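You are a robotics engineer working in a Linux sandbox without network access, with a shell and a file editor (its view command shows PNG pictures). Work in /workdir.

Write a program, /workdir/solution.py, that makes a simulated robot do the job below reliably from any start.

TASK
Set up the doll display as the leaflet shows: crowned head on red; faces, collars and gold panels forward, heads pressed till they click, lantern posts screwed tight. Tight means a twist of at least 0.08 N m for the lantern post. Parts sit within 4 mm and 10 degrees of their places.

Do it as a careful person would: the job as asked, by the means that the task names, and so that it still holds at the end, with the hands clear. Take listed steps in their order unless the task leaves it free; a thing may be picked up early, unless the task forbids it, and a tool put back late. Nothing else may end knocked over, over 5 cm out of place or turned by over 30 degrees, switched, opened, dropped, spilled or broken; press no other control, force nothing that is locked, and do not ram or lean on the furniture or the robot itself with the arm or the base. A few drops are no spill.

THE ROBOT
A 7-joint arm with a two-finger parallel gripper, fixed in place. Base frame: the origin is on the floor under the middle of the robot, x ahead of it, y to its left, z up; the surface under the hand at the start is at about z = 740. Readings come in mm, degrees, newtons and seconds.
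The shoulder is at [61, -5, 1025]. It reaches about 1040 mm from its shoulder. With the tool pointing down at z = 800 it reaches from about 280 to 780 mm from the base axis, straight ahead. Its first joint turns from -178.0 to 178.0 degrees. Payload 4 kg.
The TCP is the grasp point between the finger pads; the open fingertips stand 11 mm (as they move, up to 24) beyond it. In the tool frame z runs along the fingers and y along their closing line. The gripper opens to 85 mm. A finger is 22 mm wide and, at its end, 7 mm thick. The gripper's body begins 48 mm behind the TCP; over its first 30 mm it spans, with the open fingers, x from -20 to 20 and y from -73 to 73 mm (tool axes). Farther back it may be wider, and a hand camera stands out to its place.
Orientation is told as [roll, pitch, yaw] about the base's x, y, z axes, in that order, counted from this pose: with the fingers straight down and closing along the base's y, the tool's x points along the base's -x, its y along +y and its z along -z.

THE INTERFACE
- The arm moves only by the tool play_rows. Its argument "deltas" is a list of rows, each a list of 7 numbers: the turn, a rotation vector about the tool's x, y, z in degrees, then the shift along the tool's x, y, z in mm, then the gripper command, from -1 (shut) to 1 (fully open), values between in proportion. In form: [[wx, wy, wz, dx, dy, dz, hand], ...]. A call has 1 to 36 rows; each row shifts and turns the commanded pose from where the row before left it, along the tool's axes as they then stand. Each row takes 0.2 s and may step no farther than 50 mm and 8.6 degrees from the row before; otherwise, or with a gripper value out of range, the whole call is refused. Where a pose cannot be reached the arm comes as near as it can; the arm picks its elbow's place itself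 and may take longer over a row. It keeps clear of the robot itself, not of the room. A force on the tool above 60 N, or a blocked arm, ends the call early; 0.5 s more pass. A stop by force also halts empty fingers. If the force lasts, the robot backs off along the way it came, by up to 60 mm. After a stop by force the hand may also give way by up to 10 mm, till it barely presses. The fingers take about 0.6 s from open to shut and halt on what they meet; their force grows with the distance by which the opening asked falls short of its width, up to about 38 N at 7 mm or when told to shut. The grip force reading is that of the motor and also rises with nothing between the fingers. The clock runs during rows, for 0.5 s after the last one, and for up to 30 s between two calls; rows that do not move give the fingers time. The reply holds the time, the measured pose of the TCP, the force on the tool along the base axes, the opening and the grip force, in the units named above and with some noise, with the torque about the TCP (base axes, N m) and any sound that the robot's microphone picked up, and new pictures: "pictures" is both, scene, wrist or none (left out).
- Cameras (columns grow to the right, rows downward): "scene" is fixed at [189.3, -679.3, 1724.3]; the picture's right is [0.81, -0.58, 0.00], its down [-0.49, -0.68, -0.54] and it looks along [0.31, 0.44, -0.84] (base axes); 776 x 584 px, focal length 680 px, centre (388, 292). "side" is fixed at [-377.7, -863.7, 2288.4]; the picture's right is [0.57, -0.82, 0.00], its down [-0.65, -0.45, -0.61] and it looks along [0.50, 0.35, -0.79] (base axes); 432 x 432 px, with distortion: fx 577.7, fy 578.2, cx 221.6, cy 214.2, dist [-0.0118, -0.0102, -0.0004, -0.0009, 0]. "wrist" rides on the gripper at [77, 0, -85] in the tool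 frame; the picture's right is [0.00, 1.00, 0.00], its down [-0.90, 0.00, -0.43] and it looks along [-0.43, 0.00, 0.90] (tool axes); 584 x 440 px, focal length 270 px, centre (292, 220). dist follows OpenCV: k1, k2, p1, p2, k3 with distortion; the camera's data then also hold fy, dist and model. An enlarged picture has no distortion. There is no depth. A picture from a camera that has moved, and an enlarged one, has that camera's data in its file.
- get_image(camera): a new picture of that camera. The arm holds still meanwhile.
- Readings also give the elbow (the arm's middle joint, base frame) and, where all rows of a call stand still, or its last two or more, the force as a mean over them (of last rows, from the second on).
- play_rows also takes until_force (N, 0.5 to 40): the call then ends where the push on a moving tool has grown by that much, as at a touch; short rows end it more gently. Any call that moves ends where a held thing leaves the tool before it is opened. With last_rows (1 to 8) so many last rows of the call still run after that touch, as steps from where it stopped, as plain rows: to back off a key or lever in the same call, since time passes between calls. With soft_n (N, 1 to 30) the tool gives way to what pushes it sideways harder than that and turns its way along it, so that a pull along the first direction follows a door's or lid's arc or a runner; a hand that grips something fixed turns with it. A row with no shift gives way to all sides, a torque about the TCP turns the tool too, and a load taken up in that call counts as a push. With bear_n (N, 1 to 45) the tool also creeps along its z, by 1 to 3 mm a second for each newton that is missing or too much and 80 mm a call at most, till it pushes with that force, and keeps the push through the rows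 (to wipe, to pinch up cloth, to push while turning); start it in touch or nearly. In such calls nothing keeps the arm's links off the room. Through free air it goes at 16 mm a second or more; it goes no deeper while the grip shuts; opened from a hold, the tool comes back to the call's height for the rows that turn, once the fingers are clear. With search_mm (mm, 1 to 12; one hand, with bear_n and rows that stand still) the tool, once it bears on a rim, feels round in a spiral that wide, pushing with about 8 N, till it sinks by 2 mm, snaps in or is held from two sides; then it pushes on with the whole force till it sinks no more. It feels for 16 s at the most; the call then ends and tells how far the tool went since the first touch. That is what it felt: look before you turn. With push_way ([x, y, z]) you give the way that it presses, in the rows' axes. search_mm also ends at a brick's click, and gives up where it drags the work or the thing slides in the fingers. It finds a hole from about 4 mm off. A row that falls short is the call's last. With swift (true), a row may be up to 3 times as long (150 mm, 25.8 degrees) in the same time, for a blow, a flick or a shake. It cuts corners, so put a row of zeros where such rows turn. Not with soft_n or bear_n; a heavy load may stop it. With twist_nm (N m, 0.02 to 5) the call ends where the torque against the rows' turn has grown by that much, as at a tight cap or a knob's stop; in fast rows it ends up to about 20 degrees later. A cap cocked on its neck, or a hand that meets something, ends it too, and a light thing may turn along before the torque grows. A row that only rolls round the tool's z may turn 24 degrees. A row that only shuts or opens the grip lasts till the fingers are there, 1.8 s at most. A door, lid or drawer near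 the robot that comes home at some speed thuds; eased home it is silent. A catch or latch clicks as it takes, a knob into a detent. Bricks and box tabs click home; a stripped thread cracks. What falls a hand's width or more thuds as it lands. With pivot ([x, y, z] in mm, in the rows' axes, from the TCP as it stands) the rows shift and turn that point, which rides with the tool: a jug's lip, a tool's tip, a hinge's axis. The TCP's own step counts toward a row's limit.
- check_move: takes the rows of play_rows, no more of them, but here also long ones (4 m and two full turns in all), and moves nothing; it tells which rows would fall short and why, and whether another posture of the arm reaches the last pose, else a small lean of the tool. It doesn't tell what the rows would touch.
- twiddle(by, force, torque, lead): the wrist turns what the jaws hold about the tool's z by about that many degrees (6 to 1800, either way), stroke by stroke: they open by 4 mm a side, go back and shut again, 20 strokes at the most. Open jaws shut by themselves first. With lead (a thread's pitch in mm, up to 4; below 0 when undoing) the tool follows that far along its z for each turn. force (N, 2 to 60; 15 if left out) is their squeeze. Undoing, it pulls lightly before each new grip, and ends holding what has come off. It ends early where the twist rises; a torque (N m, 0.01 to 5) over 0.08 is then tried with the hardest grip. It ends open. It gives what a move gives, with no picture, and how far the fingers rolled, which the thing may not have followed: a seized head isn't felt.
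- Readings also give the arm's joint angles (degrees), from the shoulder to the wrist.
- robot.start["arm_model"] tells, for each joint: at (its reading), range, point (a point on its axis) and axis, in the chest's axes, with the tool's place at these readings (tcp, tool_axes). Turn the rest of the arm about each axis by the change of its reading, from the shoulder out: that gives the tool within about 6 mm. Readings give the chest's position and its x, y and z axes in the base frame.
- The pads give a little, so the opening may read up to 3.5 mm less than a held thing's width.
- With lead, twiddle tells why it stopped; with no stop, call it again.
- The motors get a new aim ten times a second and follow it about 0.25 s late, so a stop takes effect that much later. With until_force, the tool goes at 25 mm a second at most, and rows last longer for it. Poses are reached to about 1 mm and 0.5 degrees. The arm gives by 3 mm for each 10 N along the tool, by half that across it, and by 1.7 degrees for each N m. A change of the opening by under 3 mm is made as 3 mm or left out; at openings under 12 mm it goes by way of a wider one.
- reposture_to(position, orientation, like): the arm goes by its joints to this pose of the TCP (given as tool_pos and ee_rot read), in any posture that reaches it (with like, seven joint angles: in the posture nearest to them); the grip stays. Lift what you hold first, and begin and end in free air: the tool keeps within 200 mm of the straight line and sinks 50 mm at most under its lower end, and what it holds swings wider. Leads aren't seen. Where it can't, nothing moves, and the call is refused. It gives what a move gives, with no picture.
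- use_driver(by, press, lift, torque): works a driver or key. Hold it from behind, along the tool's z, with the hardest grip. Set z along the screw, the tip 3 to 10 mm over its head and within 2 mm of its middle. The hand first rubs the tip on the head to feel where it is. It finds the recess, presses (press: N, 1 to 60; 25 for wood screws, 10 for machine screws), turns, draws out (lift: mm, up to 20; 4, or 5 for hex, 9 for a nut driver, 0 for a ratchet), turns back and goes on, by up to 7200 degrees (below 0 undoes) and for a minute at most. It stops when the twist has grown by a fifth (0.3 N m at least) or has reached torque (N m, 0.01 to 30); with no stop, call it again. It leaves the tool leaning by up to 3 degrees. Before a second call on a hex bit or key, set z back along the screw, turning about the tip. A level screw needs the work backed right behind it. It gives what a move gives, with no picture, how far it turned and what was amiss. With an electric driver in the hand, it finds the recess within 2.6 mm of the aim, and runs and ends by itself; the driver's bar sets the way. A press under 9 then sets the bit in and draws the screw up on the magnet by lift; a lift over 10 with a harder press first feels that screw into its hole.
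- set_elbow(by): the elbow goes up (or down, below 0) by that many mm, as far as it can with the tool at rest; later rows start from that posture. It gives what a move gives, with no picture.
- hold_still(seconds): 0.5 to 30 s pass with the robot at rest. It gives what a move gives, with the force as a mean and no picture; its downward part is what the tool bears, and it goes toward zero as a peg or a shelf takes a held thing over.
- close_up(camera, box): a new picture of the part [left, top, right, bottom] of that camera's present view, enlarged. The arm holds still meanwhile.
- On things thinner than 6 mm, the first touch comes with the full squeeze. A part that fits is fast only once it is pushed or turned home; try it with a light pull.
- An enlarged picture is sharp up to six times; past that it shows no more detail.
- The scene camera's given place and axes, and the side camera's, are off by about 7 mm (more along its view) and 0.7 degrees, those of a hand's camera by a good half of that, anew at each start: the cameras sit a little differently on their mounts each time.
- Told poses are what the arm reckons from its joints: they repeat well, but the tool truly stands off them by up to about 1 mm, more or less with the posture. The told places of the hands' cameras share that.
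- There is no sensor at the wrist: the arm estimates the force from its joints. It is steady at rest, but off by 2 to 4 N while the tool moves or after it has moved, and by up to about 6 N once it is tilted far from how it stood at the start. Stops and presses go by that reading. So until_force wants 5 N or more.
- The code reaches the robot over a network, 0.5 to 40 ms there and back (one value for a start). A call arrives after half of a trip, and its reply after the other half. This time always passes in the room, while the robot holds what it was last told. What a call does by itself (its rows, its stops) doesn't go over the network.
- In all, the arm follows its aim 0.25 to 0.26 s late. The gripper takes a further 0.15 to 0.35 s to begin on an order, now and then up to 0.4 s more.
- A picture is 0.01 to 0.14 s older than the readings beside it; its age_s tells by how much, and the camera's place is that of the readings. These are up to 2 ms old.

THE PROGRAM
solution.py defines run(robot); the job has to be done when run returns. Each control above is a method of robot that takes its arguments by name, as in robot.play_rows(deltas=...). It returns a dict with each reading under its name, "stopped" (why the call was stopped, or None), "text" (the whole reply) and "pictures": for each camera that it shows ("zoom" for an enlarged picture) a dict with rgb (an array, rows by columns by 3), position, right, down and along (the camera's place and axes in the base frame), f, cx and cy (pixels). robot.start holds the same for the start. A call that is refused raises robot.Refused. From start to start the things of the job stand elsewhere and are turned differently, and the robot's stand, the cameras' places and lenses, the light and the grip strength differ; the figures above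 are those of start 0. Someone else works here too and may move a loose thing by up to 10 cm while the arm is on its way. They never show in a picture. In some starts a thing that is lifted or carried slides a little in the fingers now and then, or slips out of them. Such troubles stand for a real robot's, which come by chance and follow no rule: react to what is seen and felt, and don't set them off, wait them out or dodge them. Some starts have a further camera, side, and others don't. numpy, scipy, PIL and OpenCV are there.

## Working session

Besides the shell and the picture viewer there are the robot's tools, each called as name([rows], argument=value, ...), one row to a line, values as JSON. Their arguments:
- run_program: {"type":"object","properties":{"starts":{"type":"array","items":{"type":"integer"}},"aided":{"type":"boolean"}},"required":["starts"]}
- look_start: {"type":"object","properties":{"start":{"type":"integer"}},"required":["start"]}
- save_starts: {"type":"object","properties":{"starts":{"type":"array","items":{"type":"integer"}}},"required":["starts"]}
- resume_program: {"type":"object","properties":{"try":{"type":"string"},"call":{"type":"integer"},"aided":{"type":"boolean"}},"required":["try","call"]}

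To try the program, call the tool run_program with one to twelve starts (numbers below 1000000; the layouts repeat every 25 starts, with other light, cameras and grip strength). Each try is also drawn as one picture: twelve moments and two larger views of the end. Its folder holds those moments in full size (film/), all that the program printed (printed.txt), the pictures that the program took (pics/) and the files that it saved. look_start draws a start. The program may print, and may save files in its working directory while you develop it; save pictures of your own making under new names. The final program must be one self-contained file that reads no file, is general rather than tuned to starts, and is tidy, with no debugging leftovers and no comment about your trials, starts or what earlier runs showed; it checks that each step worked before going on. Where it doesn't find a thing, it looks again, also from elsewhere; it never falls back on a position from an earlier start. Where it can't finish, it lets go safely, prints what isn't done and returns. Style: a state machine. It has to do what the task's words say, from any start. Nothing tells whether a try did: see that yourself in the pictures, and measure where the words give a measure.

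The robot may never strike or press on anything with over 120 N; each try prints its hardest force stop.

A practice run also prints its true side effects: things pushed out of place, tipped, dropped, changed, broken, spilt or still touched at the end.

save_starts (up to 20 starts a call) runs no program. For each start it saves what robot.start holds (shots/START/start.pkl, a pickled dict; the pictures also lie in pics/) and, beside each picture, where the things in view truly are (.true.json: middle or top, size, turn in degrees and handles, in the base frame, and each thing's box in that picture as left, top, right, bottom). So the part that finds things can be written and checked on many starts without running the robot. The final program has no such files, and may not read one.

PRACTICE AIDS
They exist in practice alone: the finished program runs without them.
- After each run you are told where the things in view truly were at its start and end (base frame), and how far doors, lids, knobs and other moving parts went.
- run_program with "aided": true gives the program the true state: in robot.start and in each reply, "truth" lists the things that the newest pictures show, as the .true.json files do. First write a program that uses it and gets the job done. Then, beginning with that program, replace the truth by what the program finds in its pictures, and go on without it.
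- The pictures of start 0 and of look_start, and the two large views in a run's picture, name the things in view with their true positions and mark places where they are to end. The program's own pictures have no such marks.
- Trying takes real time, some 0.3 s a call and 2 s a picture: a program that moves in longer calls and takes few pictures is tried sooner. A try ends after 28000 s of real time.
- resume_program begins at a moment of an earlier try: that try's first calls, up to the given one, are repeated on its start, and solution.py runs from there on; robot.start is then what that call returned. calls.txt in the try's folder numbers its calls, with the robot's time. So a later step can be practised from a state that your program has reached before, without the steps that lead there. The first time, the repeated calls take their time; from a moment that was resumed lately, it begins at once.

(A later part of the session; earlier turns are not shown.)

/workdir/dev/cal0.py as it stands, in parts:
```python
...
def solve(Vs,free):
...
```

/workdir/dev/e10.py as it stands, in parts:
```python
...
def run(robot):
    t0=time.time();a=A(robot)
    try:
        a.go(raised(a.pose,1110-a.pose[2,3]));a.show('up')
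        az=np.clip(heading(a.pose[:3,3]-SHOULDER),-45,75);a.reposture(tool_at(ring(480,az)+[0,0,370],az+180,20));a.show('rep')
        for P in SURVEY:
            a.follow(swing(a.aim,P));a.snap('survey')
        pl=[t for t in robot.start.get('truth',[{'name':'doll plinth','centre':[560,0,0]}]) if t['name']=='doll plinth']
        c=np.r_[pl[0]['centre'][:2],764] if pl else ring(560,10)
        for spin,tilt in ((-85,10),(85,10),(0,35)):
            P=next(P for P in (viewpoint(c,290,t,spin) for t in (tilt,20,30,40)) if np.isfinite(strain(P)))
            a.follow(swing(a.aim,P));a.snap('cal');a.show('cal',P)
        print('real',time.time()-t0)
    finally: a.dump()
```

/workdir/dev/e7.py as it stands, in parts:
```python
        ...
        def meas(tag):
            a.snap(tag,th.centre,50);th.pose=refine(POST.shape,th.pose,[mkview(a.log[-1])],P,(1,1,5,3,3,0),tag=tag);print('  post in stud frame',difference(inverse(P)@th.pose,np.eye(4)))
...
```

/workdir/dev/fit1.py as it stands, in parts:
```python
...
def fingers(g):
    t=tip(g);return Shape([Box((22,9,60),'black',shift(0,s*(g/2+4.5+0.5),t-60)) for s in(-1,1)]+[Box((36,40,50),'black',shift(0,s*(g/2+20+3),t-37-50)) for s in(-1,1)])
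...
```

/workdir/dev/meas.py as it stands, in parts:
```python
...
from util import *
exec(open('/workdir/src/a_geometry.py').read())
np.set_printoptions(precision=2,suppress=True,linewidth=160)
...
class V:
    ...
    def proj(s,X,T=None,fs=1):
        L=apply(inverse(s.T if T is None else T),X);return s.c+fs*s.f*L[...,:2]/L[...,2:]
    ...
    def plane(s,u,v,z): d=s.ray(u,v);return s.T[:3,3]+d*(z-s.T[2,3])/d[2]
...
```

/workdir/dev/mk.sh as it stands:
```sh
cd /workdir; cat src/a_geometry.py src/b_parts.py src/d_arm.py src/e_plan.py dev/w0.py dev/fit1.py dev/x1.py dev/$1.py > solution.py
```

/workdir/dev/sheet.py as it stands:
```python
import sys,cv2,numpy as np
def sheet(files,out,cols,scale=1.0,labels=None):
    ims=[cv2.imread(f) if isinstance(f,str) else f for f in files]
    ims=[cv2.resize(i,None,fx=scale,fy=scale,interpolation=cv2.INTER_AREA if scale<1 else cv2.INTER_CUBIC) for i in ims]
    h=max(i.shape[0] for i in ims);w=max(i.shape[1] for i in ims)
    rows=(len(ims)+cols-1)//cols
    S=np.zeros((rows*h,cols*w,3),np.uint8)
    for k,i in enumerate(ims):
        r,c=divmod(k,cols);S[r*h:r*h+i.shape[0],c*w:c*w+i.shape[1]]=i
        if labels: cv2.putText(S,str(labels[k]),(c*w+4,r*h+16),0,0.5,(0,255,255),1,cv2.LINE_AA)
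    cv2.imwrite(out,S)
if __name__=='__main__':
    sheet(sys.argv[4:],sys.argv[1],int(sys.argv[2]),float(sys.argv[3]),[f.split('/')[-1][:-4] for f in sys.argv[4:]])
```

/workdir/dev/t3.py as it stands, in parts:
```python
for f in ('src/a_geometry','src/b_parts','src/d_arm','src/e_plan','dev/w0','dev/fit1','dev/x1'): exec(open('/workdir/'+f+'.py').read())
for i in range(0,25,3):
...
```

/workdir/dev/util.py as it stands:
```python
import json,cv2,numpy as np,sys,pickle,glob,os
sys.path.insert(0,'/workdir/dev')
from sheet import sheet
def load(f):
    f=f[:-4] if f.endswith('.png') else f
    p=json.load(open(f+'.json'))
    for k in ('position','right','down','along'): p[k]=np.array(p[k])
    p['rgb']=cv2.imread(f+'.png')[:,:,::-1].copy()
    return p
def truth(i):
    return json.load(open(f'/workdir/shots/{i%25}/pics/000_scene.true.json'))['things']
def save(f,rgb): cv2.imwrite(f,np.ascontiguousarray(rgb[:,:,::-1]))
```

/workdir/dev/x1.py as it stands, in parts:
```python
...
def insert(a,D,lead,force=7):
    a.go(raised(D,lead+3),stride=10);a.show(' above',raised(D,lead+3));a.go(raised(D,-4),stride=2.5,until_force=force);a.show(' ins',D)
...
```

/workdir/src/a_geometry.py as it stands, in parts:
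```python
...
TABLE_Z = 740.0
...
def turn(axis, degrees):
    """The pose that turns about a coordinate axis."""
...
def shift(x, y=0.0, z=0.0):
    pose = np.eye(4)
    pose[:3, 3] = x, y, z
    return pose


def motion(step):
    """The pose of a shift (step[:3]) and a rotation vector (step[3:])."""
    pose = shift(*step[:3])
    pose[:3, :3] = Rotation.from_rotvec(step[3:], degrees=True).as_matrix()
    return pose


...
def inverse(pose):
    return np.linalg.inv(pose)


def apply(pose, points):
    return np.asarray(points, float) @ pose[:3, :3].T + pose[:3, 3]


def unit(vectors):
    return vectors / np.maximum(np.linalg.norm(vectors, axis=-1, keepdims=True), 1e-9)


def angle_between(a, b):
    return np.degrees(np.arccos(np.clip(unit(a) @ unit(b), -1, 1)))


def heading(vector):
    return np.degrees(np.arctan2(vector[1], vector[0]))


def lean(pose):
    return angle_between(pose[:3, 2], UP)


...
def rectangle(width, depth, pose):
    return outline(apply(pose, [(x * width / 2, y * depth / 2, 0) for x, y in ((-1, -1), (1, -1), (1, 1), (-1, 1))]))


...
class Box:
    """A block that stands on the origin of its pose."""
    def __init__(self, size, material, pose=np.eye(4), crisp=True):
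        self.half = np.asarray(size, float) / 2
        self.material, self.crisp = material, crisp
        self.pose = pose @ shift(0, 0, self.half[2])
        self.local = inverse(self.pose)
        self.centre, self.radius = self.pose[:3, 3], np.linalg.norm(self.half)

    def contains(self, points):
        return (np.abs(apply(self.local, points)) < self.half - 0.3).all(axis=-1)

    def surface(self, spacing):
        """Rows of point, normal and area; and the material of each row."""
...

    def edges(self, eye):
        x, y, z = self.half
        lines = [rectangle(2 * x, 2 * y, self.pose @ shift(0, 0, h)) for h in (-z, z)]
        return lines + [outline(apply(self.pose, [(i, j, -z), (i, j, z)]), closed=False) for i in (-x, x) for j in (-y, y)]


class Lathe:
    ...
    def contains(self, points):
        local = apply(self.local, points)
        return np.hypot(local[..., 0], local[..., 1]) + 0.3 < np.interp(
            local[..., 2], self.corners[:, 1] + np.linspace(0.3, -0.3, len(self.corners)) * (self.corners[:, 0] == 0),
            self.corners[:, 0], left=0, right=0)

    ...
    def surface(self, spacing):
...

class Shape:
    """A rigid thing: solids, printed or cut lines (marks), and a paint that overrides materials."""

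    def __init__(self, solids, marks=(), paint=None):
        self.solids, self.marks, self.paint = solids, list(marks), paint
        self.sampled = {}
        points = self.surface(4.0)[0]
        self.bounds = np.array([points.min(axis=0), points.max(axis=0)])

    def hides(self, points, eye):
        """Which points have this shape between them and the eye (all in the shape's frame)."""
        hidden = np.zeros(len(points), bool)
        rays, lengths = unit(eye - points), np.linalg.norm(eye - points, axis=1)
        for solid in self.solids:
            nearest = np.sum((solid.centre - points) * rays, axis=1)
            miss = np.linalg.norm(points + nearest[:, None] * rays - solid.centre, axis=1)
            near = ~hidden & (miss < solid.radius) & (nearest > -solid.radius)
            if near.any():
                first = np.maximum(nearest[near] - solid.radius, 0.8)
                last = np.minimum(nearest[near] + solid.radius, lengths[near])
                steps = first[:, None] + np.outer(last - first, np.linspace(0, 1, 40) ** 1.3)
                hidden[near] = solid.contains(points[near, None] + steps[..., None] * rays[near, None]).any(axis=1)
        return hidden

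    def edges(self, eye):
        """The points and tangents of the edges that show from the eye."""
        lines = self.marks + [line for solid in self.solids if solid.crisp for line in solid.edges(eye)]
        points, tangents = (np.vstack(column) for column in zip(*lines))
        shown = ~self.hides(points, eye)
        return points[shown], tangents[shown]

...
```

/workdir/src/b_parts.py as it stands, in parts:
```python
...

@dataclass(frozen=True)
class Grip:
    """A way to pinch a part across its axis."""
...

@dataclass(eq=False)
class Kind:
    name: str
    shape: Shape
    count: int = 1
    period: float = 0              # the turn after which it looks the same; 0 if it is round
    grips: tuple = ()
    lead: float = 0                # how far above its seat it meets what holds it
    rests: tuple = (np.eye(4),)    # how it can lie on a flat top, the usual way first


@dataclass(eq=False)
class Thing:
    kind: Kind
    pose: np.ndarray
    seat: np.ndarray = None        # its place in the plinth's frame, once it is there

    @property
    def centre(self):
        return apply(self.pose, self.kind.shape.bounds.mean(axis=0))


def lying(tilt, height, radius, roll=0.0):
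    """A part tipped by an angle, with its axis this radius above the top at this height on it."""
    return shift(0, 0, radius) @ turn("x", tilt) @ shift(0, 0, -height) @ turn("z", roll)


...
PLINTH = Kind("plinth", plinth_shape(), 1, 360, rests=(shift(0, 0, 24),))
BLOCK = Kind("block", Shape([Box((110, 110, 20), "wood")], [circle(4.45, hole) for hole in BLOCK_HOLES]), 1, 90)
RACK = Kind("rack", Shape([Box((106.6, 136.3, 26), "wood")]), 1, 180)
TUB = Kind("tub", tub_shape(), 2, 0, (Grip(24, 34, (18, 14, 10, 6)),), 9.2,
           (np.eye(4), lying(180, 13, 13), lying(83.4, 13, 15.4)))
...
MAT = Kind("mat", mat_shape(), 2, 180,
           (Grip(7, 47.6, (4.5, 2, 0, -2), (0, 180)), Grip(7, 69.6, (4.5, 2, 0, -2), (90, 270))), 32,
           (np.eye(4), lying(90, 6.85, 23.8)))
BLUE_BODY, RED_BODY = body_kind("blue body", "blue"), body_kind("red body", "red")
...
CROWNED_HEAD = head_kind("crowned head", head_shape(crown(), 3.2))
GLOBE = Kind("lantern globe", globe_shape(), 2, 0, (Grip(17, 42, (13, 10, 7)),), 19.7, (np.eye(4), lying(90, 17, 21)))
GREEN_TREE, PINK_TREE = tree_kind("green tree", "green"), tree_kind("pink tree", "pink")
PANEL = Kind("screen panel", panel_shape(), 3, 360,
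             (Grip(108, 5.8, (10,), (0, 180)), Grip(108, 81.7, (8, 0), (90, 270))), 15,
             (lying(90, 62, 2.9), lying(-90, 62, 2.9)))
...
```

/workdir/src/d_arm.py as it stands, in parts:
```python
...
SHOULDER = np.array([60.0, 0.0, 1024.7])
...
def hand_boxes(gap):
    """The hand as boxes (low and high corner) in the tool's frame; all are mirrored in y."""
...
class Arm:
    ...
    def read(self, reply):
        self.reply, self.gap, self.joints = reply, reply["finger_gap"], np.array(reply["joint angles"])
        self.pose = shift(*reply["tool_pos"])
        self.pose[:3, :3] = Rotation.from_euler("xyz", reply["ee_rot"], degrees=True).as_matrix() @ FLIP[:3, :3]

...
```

View /workdir/tmp/a.png

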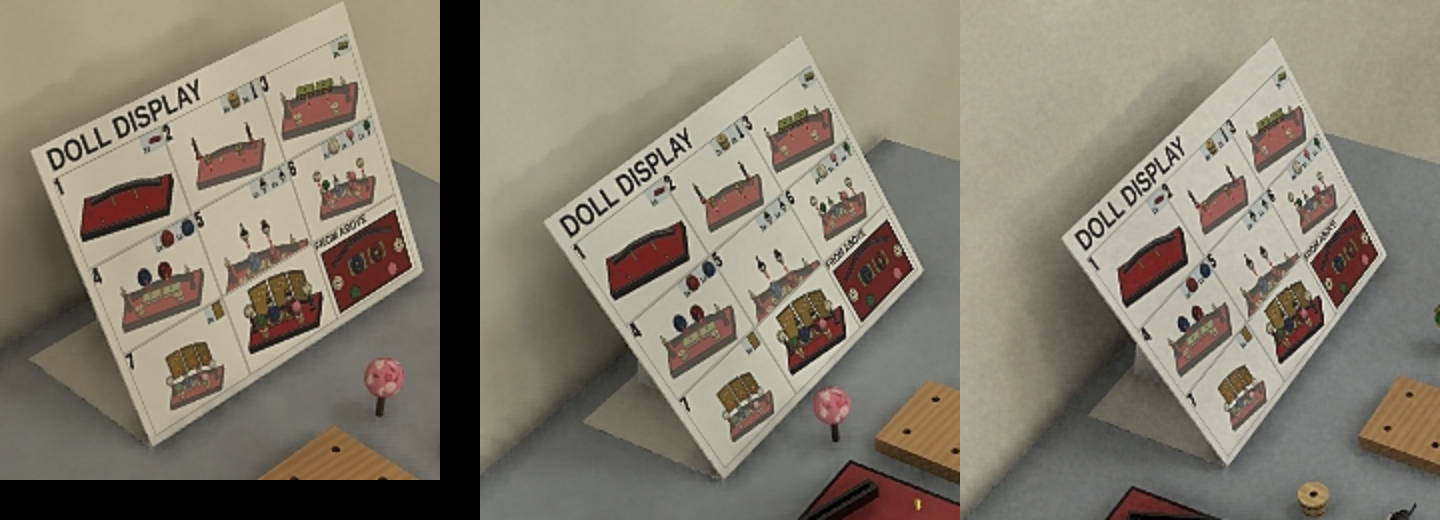

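```bash
cd /workdir; cat > tmp/m.py <<'EOF'
exec(open('dev/meas.py').read())
D={1:((280,0),0,[(31,151),(343,2),(423,273),(153,446)],(29,358)),3:((150,0),480,[(544,221),(800,37),(923,269),(724,479)],(583,422)),19:((180,0),960,[(1062,239),(1273,38),(1389,253),(1227,466)],(1089,414))}
for i,(o,dx,C,flap) in D.items():
    v=V(pickle.load(open(f'shots/{i}/start.pkl','rb'))['pictures']['scene']);U=(np.array(C)-[dx,0])/2+o-.25
    def pts(x): return apply(shift(x[0],x[1],741)@turn('z',x[2])@turn('x',-x[5]),[(-x[3]/2,0,x[4]),(x[3]/2,0,x[4]),(x[3]/2,0,0),(-x[3]/2,0,0)])
    c=(v.plane(*U[2],741)+v.plane(*U[3],741))/2
    r=least_squares(lambda x:(v.proj(pts(x))-U).ravel(),[c[0],c[1],heading(v.plane(*U[2],741)-v.plane(*U[3],741)),400,350,25]);x=r.x
    print(i,x,r.fun,apply(inverse(shift(x[0],x[1],741)@turn('z',x[2])),v.plane(*((np.array(flap)-[dx,0])/2+o),741)))
L=pickle.load(open('runs/018_start15/log.pkl','rb'))
v=V(L[1]['pic']);print(v.plane(312,156,741),v.plane(583,86,741),'wall',v.plane(0,64,740),v.plane(200,2,740))
v=V(L[7]['pic']);print('edge',v.plane(0,291,740),v.plane(583,248,740))
v=V(L[0]['pic']);print('corner',v.plane(548,143,740));v=V(L[3]['pic']);print('corner',v.plane(75,172,740))
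EOF
python tmp/m.py
```

```text
1 [ 775.63 -250.52  -91.26  418.43  303.06   29.64] [ 0.13 -0.1  -0.1   0.08  0.09 -0.1  -0.13  0.12] [-211.55  193.37    0.  ]
3 [751.38 299.46 -44.16 420.31 299.94  30.87] [ 0.08  0.44 -0.13 -0.49  0.18  0.44 -0.11 -0.42] [-214.54  186.14    0.  ]
19 [ 710.75 -581.91  -89.46  415.48  293.1    31.14] [-0.28  0.17  0.28 -0.12 -0.27  0.18  0.28 -0.24] [-210.71  184.81    0.  ]
[ 730.93 -212.97  741.  ] [ 724.62 -646.2   741.  ] wall [998.95 220.54 740.  ] [1008.41 -107.61  740.  ]
edge [298.91 495.85 740.  ] [ 292.4  -501.45  740.  ]
corner [ 289.82 -789.83  740.  ]
corner [299.1  719.41 740.  ]
```

```bash
cd /workdir
python - <<'EOF'
import sys;sys.path.insert(0,'dev')
from util import *
for i in range(25):
    p=pickle.load(open(f'shots/{i}/start.pkl','rb'))['pictures']['wrist'];print((i,p['f'],p['cx'],p['cy'],p['rgb'].shape[:2],[k for k in p if k not in('rgb','position','right','down','along','f','cx','cy','age_s')]),end=' ') if i%4==0 or 'dist' in p else 0
print();print([ (t['tilt'],t['size']) for i in range(0,25,3) for t in truth(i) if 'head' in t['name']])
EOF
python - <<'EOF'
s=open('/workdir/src/b_parts.py').read()
s=s.replace('''@dataclass(frozen=True)
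class Grip:''','''def leaflet_shape():
    """The origin is the middle of the lower edge."""
    def paint(x, y, z, material):
        material[(abs(x) < 200) & (z > 12) & (z < 235)] = "print"

    board = Box((420, 12, 300), "white", turn("x", -30.5) @ shift(0, 6), crisp=False)
    return Shape([board], [rectangle(420, 300, turn("x", 59.5) @ shift(0, 150))], paint)


@dataclass(frozen=True)
class Grip:''')
s=s.replace('''BLOCK = Kind(''','''LEAFLET = Kind("leaflet", leaflet_shape(), 1, 360)
BLOCK = Kind(''')
open('/workdir/src/b_parts.py','w').write(s)
EOF
cat > dev/col0.py <<'EOF'
for f in ('src/a_geometry','src/b_parts','src/d_arm','dev/meas'): exec(open('/workdir/'+f+'.py').read().replace("exec(open('/workdir/src/a_geometry.py').read())",''))
K={'doll plinth':PLINTH,'screen panel':PANEL,'rush mat':MAT,'blue doll body':BLUE_BODY,'red doll body':RED_BODY,'tree tub':TUB,'green toy tree':GREEN_TREE,'pink toy tree':PINK_TREE,'lantern globe':GLOBE}
S={}
for d in sorted(glob.glob('runs/018*')):
    i=int(d.split('start')[1]);L=pickle.load(open(d+'/log.pkl','rb'))
    for l in L:
        v=V(l['pic']);im=cv2.GaussianBlur(v.rgb.astype(np.float32),(0,0),0.7);g=np.log(im[:260]+8).reshape(-1,3)
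        ok=(abs(g[:,0]-g[:,2])<0.35)&(g.mean(1)>np.log(60))
        if ok.mean()<0.25: continue
        t=np.median(g[ok],0);F=(np.log(im+8)-t)@np.array([[1/3,1,0],[1/3,-1,1],[1/3,0,-1]])
        S.setdefault('table',[]).append(F[:260].reshape(-1,3)[ok][::200]);S.setdefault('tcol',[]).append([np.exp(t)-8])
        for x in truth(i):
            k=K.get(x['name'])
            if not k: continue
            P=shift(*x['centre'][:2],{PLINTH:764,PANEL:744}.get(k,740))@turn('z',x['yaw'])
            p,n,a,m=k.shape.surface(4.0);W=apply(P,p);f=np.sum(n@P[:3,:3].T*unit(v.T[:3,3]-W),1);u=v.proj(W).round().astype(int)
            ok=(f>0.6)&(u>0).all(1)&(u[:,0]<584)&(u[:,1]<260)
            for mm in set(m[ok]): s=ok&(m==mm);S.setdefault(k.name+':'+mm,[]).append(F[u[s,1],u[s,0]])
for k,v in S.items():
    v=np.vstack(v);print(k.ljust(24),len(v),*[np.percentile(v[:,j],[10,50,90]) for j in range(3)])
EOF
python dev/col0.py
```

```text
(0, 269.5, 292.0, 220.0, (440, 584), []) (4, 269.5, 292.0, 220.0, (440, 584), []) (8, 269.5, 292.0, 220.0, (440, 584), []) (12, 269.5, 292.0, 220.0, (440, 584), []) (16, 269.5, 292.0, 220.0, (440, 584), []) (20, 269.5, 292.0, 220.0, (440, 584), []) (24, 269.5, 292.0, 220.0, (440, 584), []) 
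[(91, [29.0, 29.0, 66.0]), (91, [29.0, 29.0, 66.0]), (91, [29.0, 29.0, 66.0]), (91, [29.0, 29.0, 66.0]), (91, [29.0, 29.0, 66.0]), (91, [29.0, 29.0, 66.0]), (91, [29.0, 29.0, 66.0]), (91, [29.0, 29.0, 66.0]), (91, [29.0, 29.0, 66.0])]
table                    42635 [-0.26 -0.    0.12] [-0.01 -0.    0.03] [-0.01 -0.    0.04]
tcol                     92 [114.66 128.62 155.69] [115.3  130.73 153.37] [108.55 126.51 146.33]
pink tree:pink           1669 [-0.28 -0.02  0.21] [0.2  0.49 0.57] [-0.11 -0.07  0.01]
plinth:felt              136820 [-0.99 -0.74 -0.61] [0.75 0.98 1.1 ] [-0.02  0.    0.03]
plinth:black             34958 [-1.87 -0.99 -0.36] [0.   0.19 0.87] [-0.01  0.03  0.08]
plinth:gold              428 [-0.87 -0.66 -0.09] [0.23 0.7  0.99] [0.   0.37 0.65]
plinth:wood              1581 [-0.85 -0.35  0.12] [0.18 0.36 1.  ] [0.02 0.29 0.36]
screen panel:black       3116 [-1.33 -0.93 -0.15] [0.01 0.16 0.27] [0.01 0.16 0.55]
mat:any                  448 [-1.26 -0.5  -0.23] [-0.04 -0.02  0.22] [0.07 0.37 0.48]
mat:rush                 11093 [-0.44 -0.32 -0.21] [-0.04 -0.03 -0.02] [0.24 0.45 0.49]
screen panel:gilt        1727 [-0.98 -0.24 -0.07] [0.13 0.2  0.27] [0.13 0.79 0.9 ]
blue body:blue           2698 [-1.02 -0.48  0.09] [-0.4  -0.04  0.11] [-0.61 -0.21  0.12]
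blue body:gold           97 [-0.76 -0.3  -0.08] [-0.11  0.1   0.15] [-0.27  0.1   0.21]
blue body:white          149 [-0.75 -0.25  0.11] [-0.06  0.07  0.14] [-0.25  0.04  0.18]
blue body:wood           373 [-0.79 -0.07  0.1 ] [0.02 0.17 0.24] [-0.05  0.25  0.44]
blue body:any            179 [-1.46 -0.48  0.05] [0.06 0.19 0.34] [0.03 0.34 0.64]
tub:wood                 3168 [-0.33  0.08  0.19] [0.08 0.16 0.19] [0.13 0.33 0.38]
red body:red             3051 [-1.2  -0.56  0.04] [0.18 0.59 1.55] [-0.01  0.18  0.43]
red body:gold            157 [-1.09 -0.44  0.03] [0.15 0.38 1.27] [0.07 0.26 0.56]
red body:any             209 [-1.48 -0.27  0.06] [0.17 0.24 0.65] [0.14 0.34 0.61]
red body:white           216 [-0.89 -0.27  0.1 ] [0.14 0.29 0.79] [0.1  0.21 0.51]
red body:wood            421 [-0.98 -0.12  0.09] [0.16 0.22 0.53] [0.09 0.31 0.48]
tub:any                  135 [-1.53 -0.1   0.18] [0.15 0.18 0.33] [0.3  0.36 0.66]
lantern globe:white      3955 [-0.09  0.27  0.42] [0.04 0.06 0.08] [0.09 0.11 0.15]
green tree:green         1266 [-0.93 -0.61 -0.15] [-0.62 -0.35  0.06] [0.28 0.53 0.64]
lantern globe:any        126 [-0.98  0.28  0.41] [0.05 0.06 0.09] [0.1  0.11 0.24]
green tree:bark          42 [-1.17 -0.28 -0.14] [-0.    0.01  0.15] [-0.01  0.01  0.23]
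pink tree:bark           50 [-1.08 -0.53 -0.05] [0.03 0.21 0.49] [-0.07  0.02  0.22]
```

```bash
cd /workdir; python - <<'EOF'
s=open('/workdir/src/b_parts.py').read()
s=s.replace('''        material[(abs(x) < 200) & (z > 12) & (z < 235)] = "print"
''','''        material[(x > 80) & (x < 200) & (z > 12) & (z < 64)] = "felt"
''')
old=s[s.index('@dataclass(eq=False)\nclass Thing:'):s.index('def lying(')]
s=s.replace(old,'''@dataclass(eq=False)
class Thing:
    kind: Kind
    place: np.ndarray              # its pose in the frame of its holder, or in the base frame
    holder: object = None          # the thing or the arm that it moves with

    @property
    def pose(self):
        return self.place if self.holder is None else self.holder.pose @ self.place

    @pose.setter
    def pose(self, pose):
        self.place = pose if self.holder is None else inverse(self.holder.pose) @ pose

    @property
    def centre(self):
        return apply(self.pose, self.kind.shape.centre)


''')
s=s.replace('RACK = Kind("rack", Shape([Box((106.6, 136.3, 26), "wood")]), 1, 180)','RACK = Kind("rack", Shape([Box((106.6, 136.3, 26), "wood")]), 1, 360)')
open('/workdir/src/b_parts.py','w').write(s)
s=open('/workdir/src/a_geometry.py').read()
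s=s.replace('''        self.bounds = np.array([points.min(axis=0), points.max(axis=0)])
''','''        self.bounds = np.array([points.min(axis=0), points.max(axis=0)])
        self.centre = self.bounds.mean(axis=0)
        self.radius = np.linalg.norm(points - self.centre, axis=1).max()
''')
open('/workdir/src/a_geometry.py','w').write(s)
EOF
git mv 2>/dev/null; mv src/d_arm.py src/c_arm.py; sed -i 's/d_arm/c_arm/' dev/*.py dev/mk.sh
cat > src/d_vision.py <<'EOF'


# ---------------------------------------------------------------------------- seeing
# A colour is told against the table's: log brightness, log red over green, log green over blue.

COLOUR_AXES = np.array([[1 / 3, 1, 0], [1 / 3, -1, 1], [1 / 3, 0, -1]], np.float32)
COLOURS = {                                    # mean and spread
    "table": ((-0.05, 0.0, 0.01), (0.2, 0.035, 0.04)),
    "white": ((0.25, 0.06, 0.11), (0.22, 0.045, 0.055)),
    "black": ((-1.3, 0.03, 0.04), (0.42, 0.1, 0.08)),
    "wood": ((-0.1, 0.24, 0.36), (0.3, 0.09, 0.09)),
    "gold": ((-0.2, 0.22, 0.6), (0.45, 0.1, 0.22)),
    "gilt": ((-0.25, 0.2, 0.8), (0.3, 0.07, 0.13)),
    "felt": ((-0.74, 0.98, 0.0), (0.25, 0.17, 0.06)),
    "rush": ((-0.32, -0.03, 0.45), (0.22, 0.04, 0.08)),
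    "red": ((-0.8, 1.1, 0.12), (0.45, 0.45, 0.15)),
    "blue": ((-0.7, -0.28, -0.45), (0.4, 0.17, 0.2)),
    "green": ((-0.7, -0.42, 0.5), (0.32, 0.2, 0.14)),
    "pink": ((0.0, 0.46, -0.05), (0.27, 0.13, 0.06)),
    "bark": ((-1.0, 0.22, 0.15), (0.35, 0.1, 0.1)),
}
TABLE_COLOUR = np.array(COLOURS["table"])


def likeness(colours, model):
    """From 0 to 1, how well colours go with a mean and a spread."""
    distance = np.sum(((colours - model[..., 0, :]) / model[..., 1, :]) ** 2, axis=-1)
    return 1 / (1 + (distance / 6) ** 2)


class View:
    """A picture of the hand camera, with the pose of the tool and the opening of the fingers."""

    def __init__(self, picture, tool, gap, mount):
        self.rgb = cv2.GaussianBlur(picture["rgb"].astype(np.float32), (0, 0), 0.7)
        self.focal, self.centre = picture["f"], np.array([picture["cx"], picture["cy"]]) - 0.5
        self.size = np.array(self.rgb.shape[1::-1])
        self.tool, self.grains, self.colours = tool, {}, None
        self.set_mount(mount)
        self.fingers = [Box(high - low, "black", shift(*(low + high)[:2] / 2 * [1, side], low[2]))
                        for low, high in hand_boxes(gap)[:4] for side in (-1, 1)]
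        self.open = ~self.covered([apply(tool @ box.pose, box.corners) for box in self.fingers])

    def set_mount(self, mount):
        self.pose = self.tool @ mount
        self.local, self.eye = inverse(self.pose), self.pose[:3, 3]

    def project(self, points, local=None):
        seen = apply(self.local if local is None else local, points)
        return self.centre + self.focal * seen[..., :2] / np.maximum(seen[..., 2:], 1)

    def scale(self, point):
        """Pixels for each mm at a point."""
        return self.focal / np.linalg.norm(point - self.eye)

    def covered(self, clouds):
        """The pixels within the hulls of these clouds of points."""
        mask = np.zeros(self.rgb.shape[:2], np.uint8)
        for cloud in clouds:
            cv2.fillConvexPoly(mask, cv2.convexHull(self.project(cloud).clip(-9000, 9000).astype(np.int32)), 1)
        return mask > 0

    def cells(self, points):
        """The indices of the pixels at points, and which of the points are in the picture."""
        pixels = self.project(points).round().astype(int)
        inside = ((pixels >= 3) & (pixels < self.size - 3)).all(axis=-1)
        return (pixels[..., 1] * inside, pixels[..., 0] * inside), inside

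    def shows(self, points, things):
        """Which points are in the picture and hidden neither by the fingers nor by these things."""
        shown = self.cells(points)[1]
        for solids, pose in [(self.fingers, self.tool)] + [(thing.kind.shape.solids, thing.pose) for thing in things]:
            local = inverse(pose)
            shown[shown] = ~hidden(solids, apply(local, points[shown]), apply(local, self.eye))
        return shown

    def table_tone(self, things=()):
        """The colour of the table in this picture, if enough of it shows."""
        x, y = np.mgrid[-900:900:7.0, -900:900:7.0].reshape(2, -1)
        near = (np.hypot(x, y) > 250) & (np.hypot(x, y) < 900)
        cells, inside = self.cells(np.c_[x + SHOULDER[0], y, 0 * x + TABLE_Z][near])
        bare = self.open & ~self.covered([apply(thing.pose, thing.kind.shape.hull) for thing in things])
        tones = self.rgb[cells][inside & bare[cells]]
        grey = (np.ptp(np.log(tones + 8), axis=1) < 0.35) & (tones.mean(axis=1) > 50)
        return np.median(tones[grey], axis=0) if grey.sum() > max(40, 0.15 * len(tones)) else None

    def set_tone(self, tone):
        self.tone = tone
        self.colours = np.log((self.rgb / tone.astype(np.float32) + 0.06) / 1.06) @ COLOUR_AXES

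    def grain(self, blur):
        """For each pixel, the direction across the edges near it (as a doubled angle) and how clear it is."""
        blur = 2 ** (round(2 * np.log2(np.clip(blur, 0.7, 12))) / 2)
        if blur not in self.grains:
            levels = cv2.GaussianBlur(self.colours * np.float32([1, 0.7, 0.7]), (0, 0), 0.5 * blur)
            dy, dx = (blur * np.gradient(levels, axis=k) for k in (0, 1))
            xx, yy, xy = (cv2.GaussianBlur(np.sum(a * b, axis=-1), (0, 0), 0.7 * blur)
                          for a, b in ((dx, dx), (dy, dy), (dx, dy)))
            self.grains[blur] = (xx - yy + 2j * xy) / (xx + yy + 0.06 ** 2)
        return self.grains[blur]

    def normals(self, points, tangents):
        along = unit(self.project(points + 0.1 * tangents) - self.project(points))
        return np.c_[-along[:, 1], along[:, 0]]

    def find_edges(self, points, tangents, reach):
        """Looks across the edges of a model for those of the picture, up to so many pixels away.
        Gives which were found, their pixels and their normals."""
        pixels, normals = self.project(points), self.normals(points, tangents)
        offsets = np.arange(-np.ceil(reach) - 1.5, np.ceil(reach) + 1.6, 0.5)
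        profiles = 0
        for side in (-1.5, 0, 1.5):
            grid = (pixels + side * normals[:, ::-1] * [1, -1])[:, None] + offsets[:, None] * normals[:, None]
            profiles += cv2.remap(self.rgb, *np.moveaxis(grid, -1, 0).astype(np.float32), cv2.INTER_CUBIC) / 3
        slopes = np.linalg.norm(profiles[:, 2:] - profiles[:, :-2], axis=-1)
        left, middle, right, offsets = slopes[:, :-2], slopes[:, 1:-1], slopes[:, 2:], offsets[2:-2]
        merit = (middle >= left) * (middle > right) * (middle > 4) * middle * np.exp(-(offsets / reach) ** 2)
        best = np.arange(len(points)), merit.argmax(axis=1)
        curvature = np.minimum(left - 2 * middle + right, -1e-6)[best]
        offset = offsets[best[1]] + 0.25 * (left - right)[best] / curvature
        return (merit[best] > 0) & (abs(offset) < reach), pixels + offset[:, None] * normals, normals


class Patches:
    """Spots of known colour on a thing and on what it holds, in its frame."""

    def __init__(self, thing, riders=(), view=None, others=()):
        """Given a view, they are only those that show in it."""
        spacing = 2.0 ** np.round(np.log2(thing.kind.shape.radius / 11))
        rows, materials = [], []
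        for member, place in [(thing, np.eye(4))] + [(rider, rider.place) for rider in riders]:
            points, normals, areas, names = member.kind.shape.surface(spacing)
            rows.append(np.c_[apply(place, points), normals @ place[:3, :3].T, areas])
            materials += list(names)
        rows, materials = np.vstack(rows), np.array(materials)
        keep = materials != "any"
        if view is None:
            keep &= RANDOM.random(len(rows)) < 250 / len(rows)
        else:
            points = apply(thing.pose, rows[:, :3])
            facing = np.sum(rows[:, 3:6] @ thing.pose[:3, :3].T * unit(view.eye - points), axis=1)
            keep &= facing > 0.2
            total = rows[keep, 6] @ facing[keep]
            keep[keep] = view.shows(points[keep], [thing, *riders, *others])
            self.share = rows[keep, 6] @ facing[keep] / total
        self.points, self.normals, self.areas = rows[keep, :3], rows[keep, 3:6], rows[keep, 6]
        self.models = np.array([COLOURS[name] for name in materials[keep]], np.float32).reshape(-1, 2, 3)
        self.sighted = view is not None

    def agreement(self, poses, view):
        """For each pose, the sum of how well the colours agree, and the sum of the weights."""
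        points = self.points @ poses[:, :3, :3].swapaxes(1, 2) + poses[:, None, :3, 3]
        facing = np.sum(self.normals @ poses[:, :3, :3].swapaxes(1, 2) * unit(view.eye - points), axis=-1)
        cells, inside = view.cells(points)
        weights = self.areas * np.maximum(facing - 0.15, 0) * (inside & (view.open[cells] | self.sighted))
        colours = view.colours[cells]
        merit = likeness(colours, self.models) - 0.5 * likeness(colours, TABLE_COLOUR)
        return np.array([np.sum(weights * merit, axis=1), np.sum(weights, axis=1)])


class Sight:
    """What a view should show of a thing near its present pose."""

    def __init__(self, thing, view, things):
        others = [other for other in things if other is not thing and may_hide(other, thing, view.eye)]
        riders = [other for other in things if other.holder is thing]
        self.view, self.patches = view, Patches(thing, riders, view, others)
        points, tangents = thing.kind.shape.edges(apply(inverse(thing.pose), view.eye))
        shown = view.shows(apply(thing.pose, points), others)
        self.points, self.tangents = points[shown], tangents[shown]
        self.scale, self.turned = view.scale(thing.centre), self.tangents @ thing.pose[:3, :3].T
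        self.across = (view.normals(apply(thing.pose, self.points), self.turned) @ [1, -1j]) ** 2

    def merit(self, poses, blur):
        """For each pose, how well the colours and how well the edges (blurred by so many mm) agree."""
        agreed, weight = self.patches.agreement(poses, self.view)
        step = len(self.points) // 250 + 1
        cells, inside = self.view.cells(self.points[::step] @ poses[:, :3, :3].swapaxes(1, 2) + poses[:, None, :3, 3])
        edges = np.real(self.view.grain(blur * self.scale)[cells] * self.across[::step]) * inside
        return np.array([agreed / np.maximum(weight, 1e-6), edges.mean(axis=1)])

    def match(self, pose, reach):
        """The model's points that have an edge in the picture, with its pixels and normals."""
        found, pixels, normals = self.view.find_edges(apply(pose, self.points), self.turned, reach)
        return self.points[found], pixels[found], normals[found]


def may_hide(other, thing, eye):
    a, b = other.centre - eye, thing.centre - eye
    widths = [np.degrees(np.arcsin(min(1, t.kind.shape.radius / np.linalg.norm(ray)))) for t, ray in ((other, a), (thing, b))]
    return angle_between(a, b) < sum(widths) or max(widths) == 90


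def sights(thing, views, things, most):
    """The views that show the most of a thing."""
    views = sorted(views, key=lambda view: -view.cells(apply(thing.pose, thing.kind.shape.hull))[1].mean()
                   * view.scale(thing.centre) * (1 if view.open[view.cells(thing.centre)[0]] else 0.3))
    seen = [Sight(thing, view, things) for view in views[:most + 1]]
    seen = [sight for sight in seen if sight.patches.share > 0.15 and len(sight.points) > 12]
    return sorted(seen, key=lambda sight: -sight.patches.share * sight.scale)[:most]


def fit(thing, views, things, spread, frame=None, most=3):
    """Moves a thing to where its model agrees best with the views, and tells how well, from 0 to 1.
    spread tells how far off it may be along and about the axes of the frame."""
    frame = free_frame(thing) if frame is None else frame
    spread, rest = np.array(spread) + 1e-4, inverse(frame) @ thing.pose
    radius = thing.kind.shape.radius

    def at(steps):
        return frame @ motion(steps) @ rest

    step, scatter = np.zeros(6), np.diag(spread ** 2)
    for stage in range(3):
        seen = sights(thing, views, things, most)
        if not seen:
            return 0.0
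        weights = np.array([sight.patches.share for sight in seen])
        weights /= weights.sum()
        blur = max(0.3, 0.4 * max(*spread[:3], np.radians(max(spread[3:])) * radius / 2) / 4 ** stage)
        for _ in range(5 * (stage < 2)):
            steps = step + RANDOM.normal(size=(90, 6)) @ np.linalg.cholesky(scatter).T
            merit = sum(w * sight.merit(at(steps), blur).sum(axis=0) for w, sight in zip(weights, seen))
            best = steps[np.argsort(0.01 * np.sum((steps / spread) ** 2, axis=1) - merit)[:12]]
            step, scatter = best.mean(axis=0), 0.3 * scatter + 0.9 * np.cov(best.T)
        thing.pose = at(step)
    for reach in (1.0, 0.7, 0.5, 0.4):
        information, pull = np.diag(spread ** -2), -step / spread ** 2
        poses = at(step + np.vstack([np.zeros(6), 0.01 * np.eye(6)]))
        for sight in seen:
            span = reach * max(3.5, 1.5 * sight.scale)
            points, pixels, normals = sight.match(poses[0], span)
            misses = np.array([np.sum((pixels - sight.view.project(apply(pose, points))) * normals, axis=1) for pose in poses])
            slopes = (misses[0] - misses[1:]) / 0.01
            trust = 1 / (1 + (3 * misses[0] / span) ** 2) ** 2 / span ** 2
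            information += slopes * trust @ slopes.T
            pull += slopes * trust @ misses[0]
        step = step + np.linalg.solve(information, pull)
    thing.pose = at(step)
    merit = sum(w * sight.merit(thing.pose[None], 0.4)[:, 0] for w, sight in zip(weights, seen))
    DEBUG.append(merit)
    return np.sqrt(np.prod(np.maximum(merit, 0)))


def free_frame(thing):
    """An upright frame at the point about which a thing turns; its x runs along the axis of one that lies."""
    pivot = apply(thing.pose, (0, 0, thing.kind.grips[-1].height)) if thing.kind.grips else thing.centre
    return shift(*pivot) @ turn("z", heading(thing.pose[:3, 2 if 30 < lean(thing.pose) < 150 else 0]))


RANDOM = np.random.default_rng(0)
DEBUG = []
EOF
python - <<'EOF'
s=open('/workdir/src/a_geometry.py').read()
old=s[s.index('    def hides(self'):s.index('    def edges(self, eye):\n        """The points and tangents')]
s=s.replace(old,'')
s=s.replace('''class Shape:
''','''def hidden(solids, points, eye):
    """Which points have one of the solids between them and the eye."""
    behind = np.zeros(len(points), bool)
    rays, lengths = unit(eye - points), np.linalg.norm(eye - points, axis=1)
    for solid in solids:
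        nearest = np.sum((solid.centre - points) * rays, axis=1)
        miss = np.linalg.norm(points + nearest[:, None] * rays - solid.centre, axis=1)
        near = ~behind & (miss < solid.radius) & (nearest > -solid.radius)
        if near.any():
            first = np.maximum(nearest[near] - solid.radius, 0.8)
            last = np.minimum(nearest[near] + solid.radius, lengths[near])
            steps = first[:, None] + np.outer(last - first, np.linspace(0, 1, 40) ** 1.3)
            behind[near] = solid.contains(points[near, None] + steps[..., None] * rays[near, None]).any(axis=1)
    return behind


class Shape:
''')
s=s.replace("~self.hides(points, eye)","~hidden(self.solids, points, eye)")
s=s.replace('''        self.radius = np.linalg.norm(points - self.centre, axis=1).max()
''','''        self.radius = np.linalg.norm(points - self.centre, axis=1).max()
        self.hull = points[np.unique((points @ np.array(list(itertools.product(range(-2, 3), repeat=3))).T).argmax(axis=0))]
''')
s=s.replace('''        self.centre, self.radius = self.pose[:3, 3], np.linalg.norm(self.half)
''','''        self.centre, self.radius = self.pose[:3, 3], np.linalg.norm(self.half)
        self.corners = self.half * np.array(list(itertools.product((-1, 1), repeat=3)))
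''')
s=s.replace('''    """The pose of a shift (step[:3]) and a rotation vector (step[3:])."""
    pose = shift(*step[:3])
    pose[:3, :3] = Rotation.from_rotvec(step[3:], degrees=True).as_matrix()
    return pose
''','''    """The pose of a shift (step[:3]) and a rotation vector (step[3:]); or the poses of many such steps."""
    step = np.asarray(step, float)
    pose = np.tile(np.eye(4), step.shape[:-1] + (1, 1))
    pose[..., :3, :3] = Rotation.from_rotvec(step[..., 3:], degrees=True).as_matrix()
    pose[..., :3, 3] = step[..., :3]
    return pose
''')
open('/workdir/src/a_geometry.py','w').write(s)
EOF
```

```text
(no output)
```

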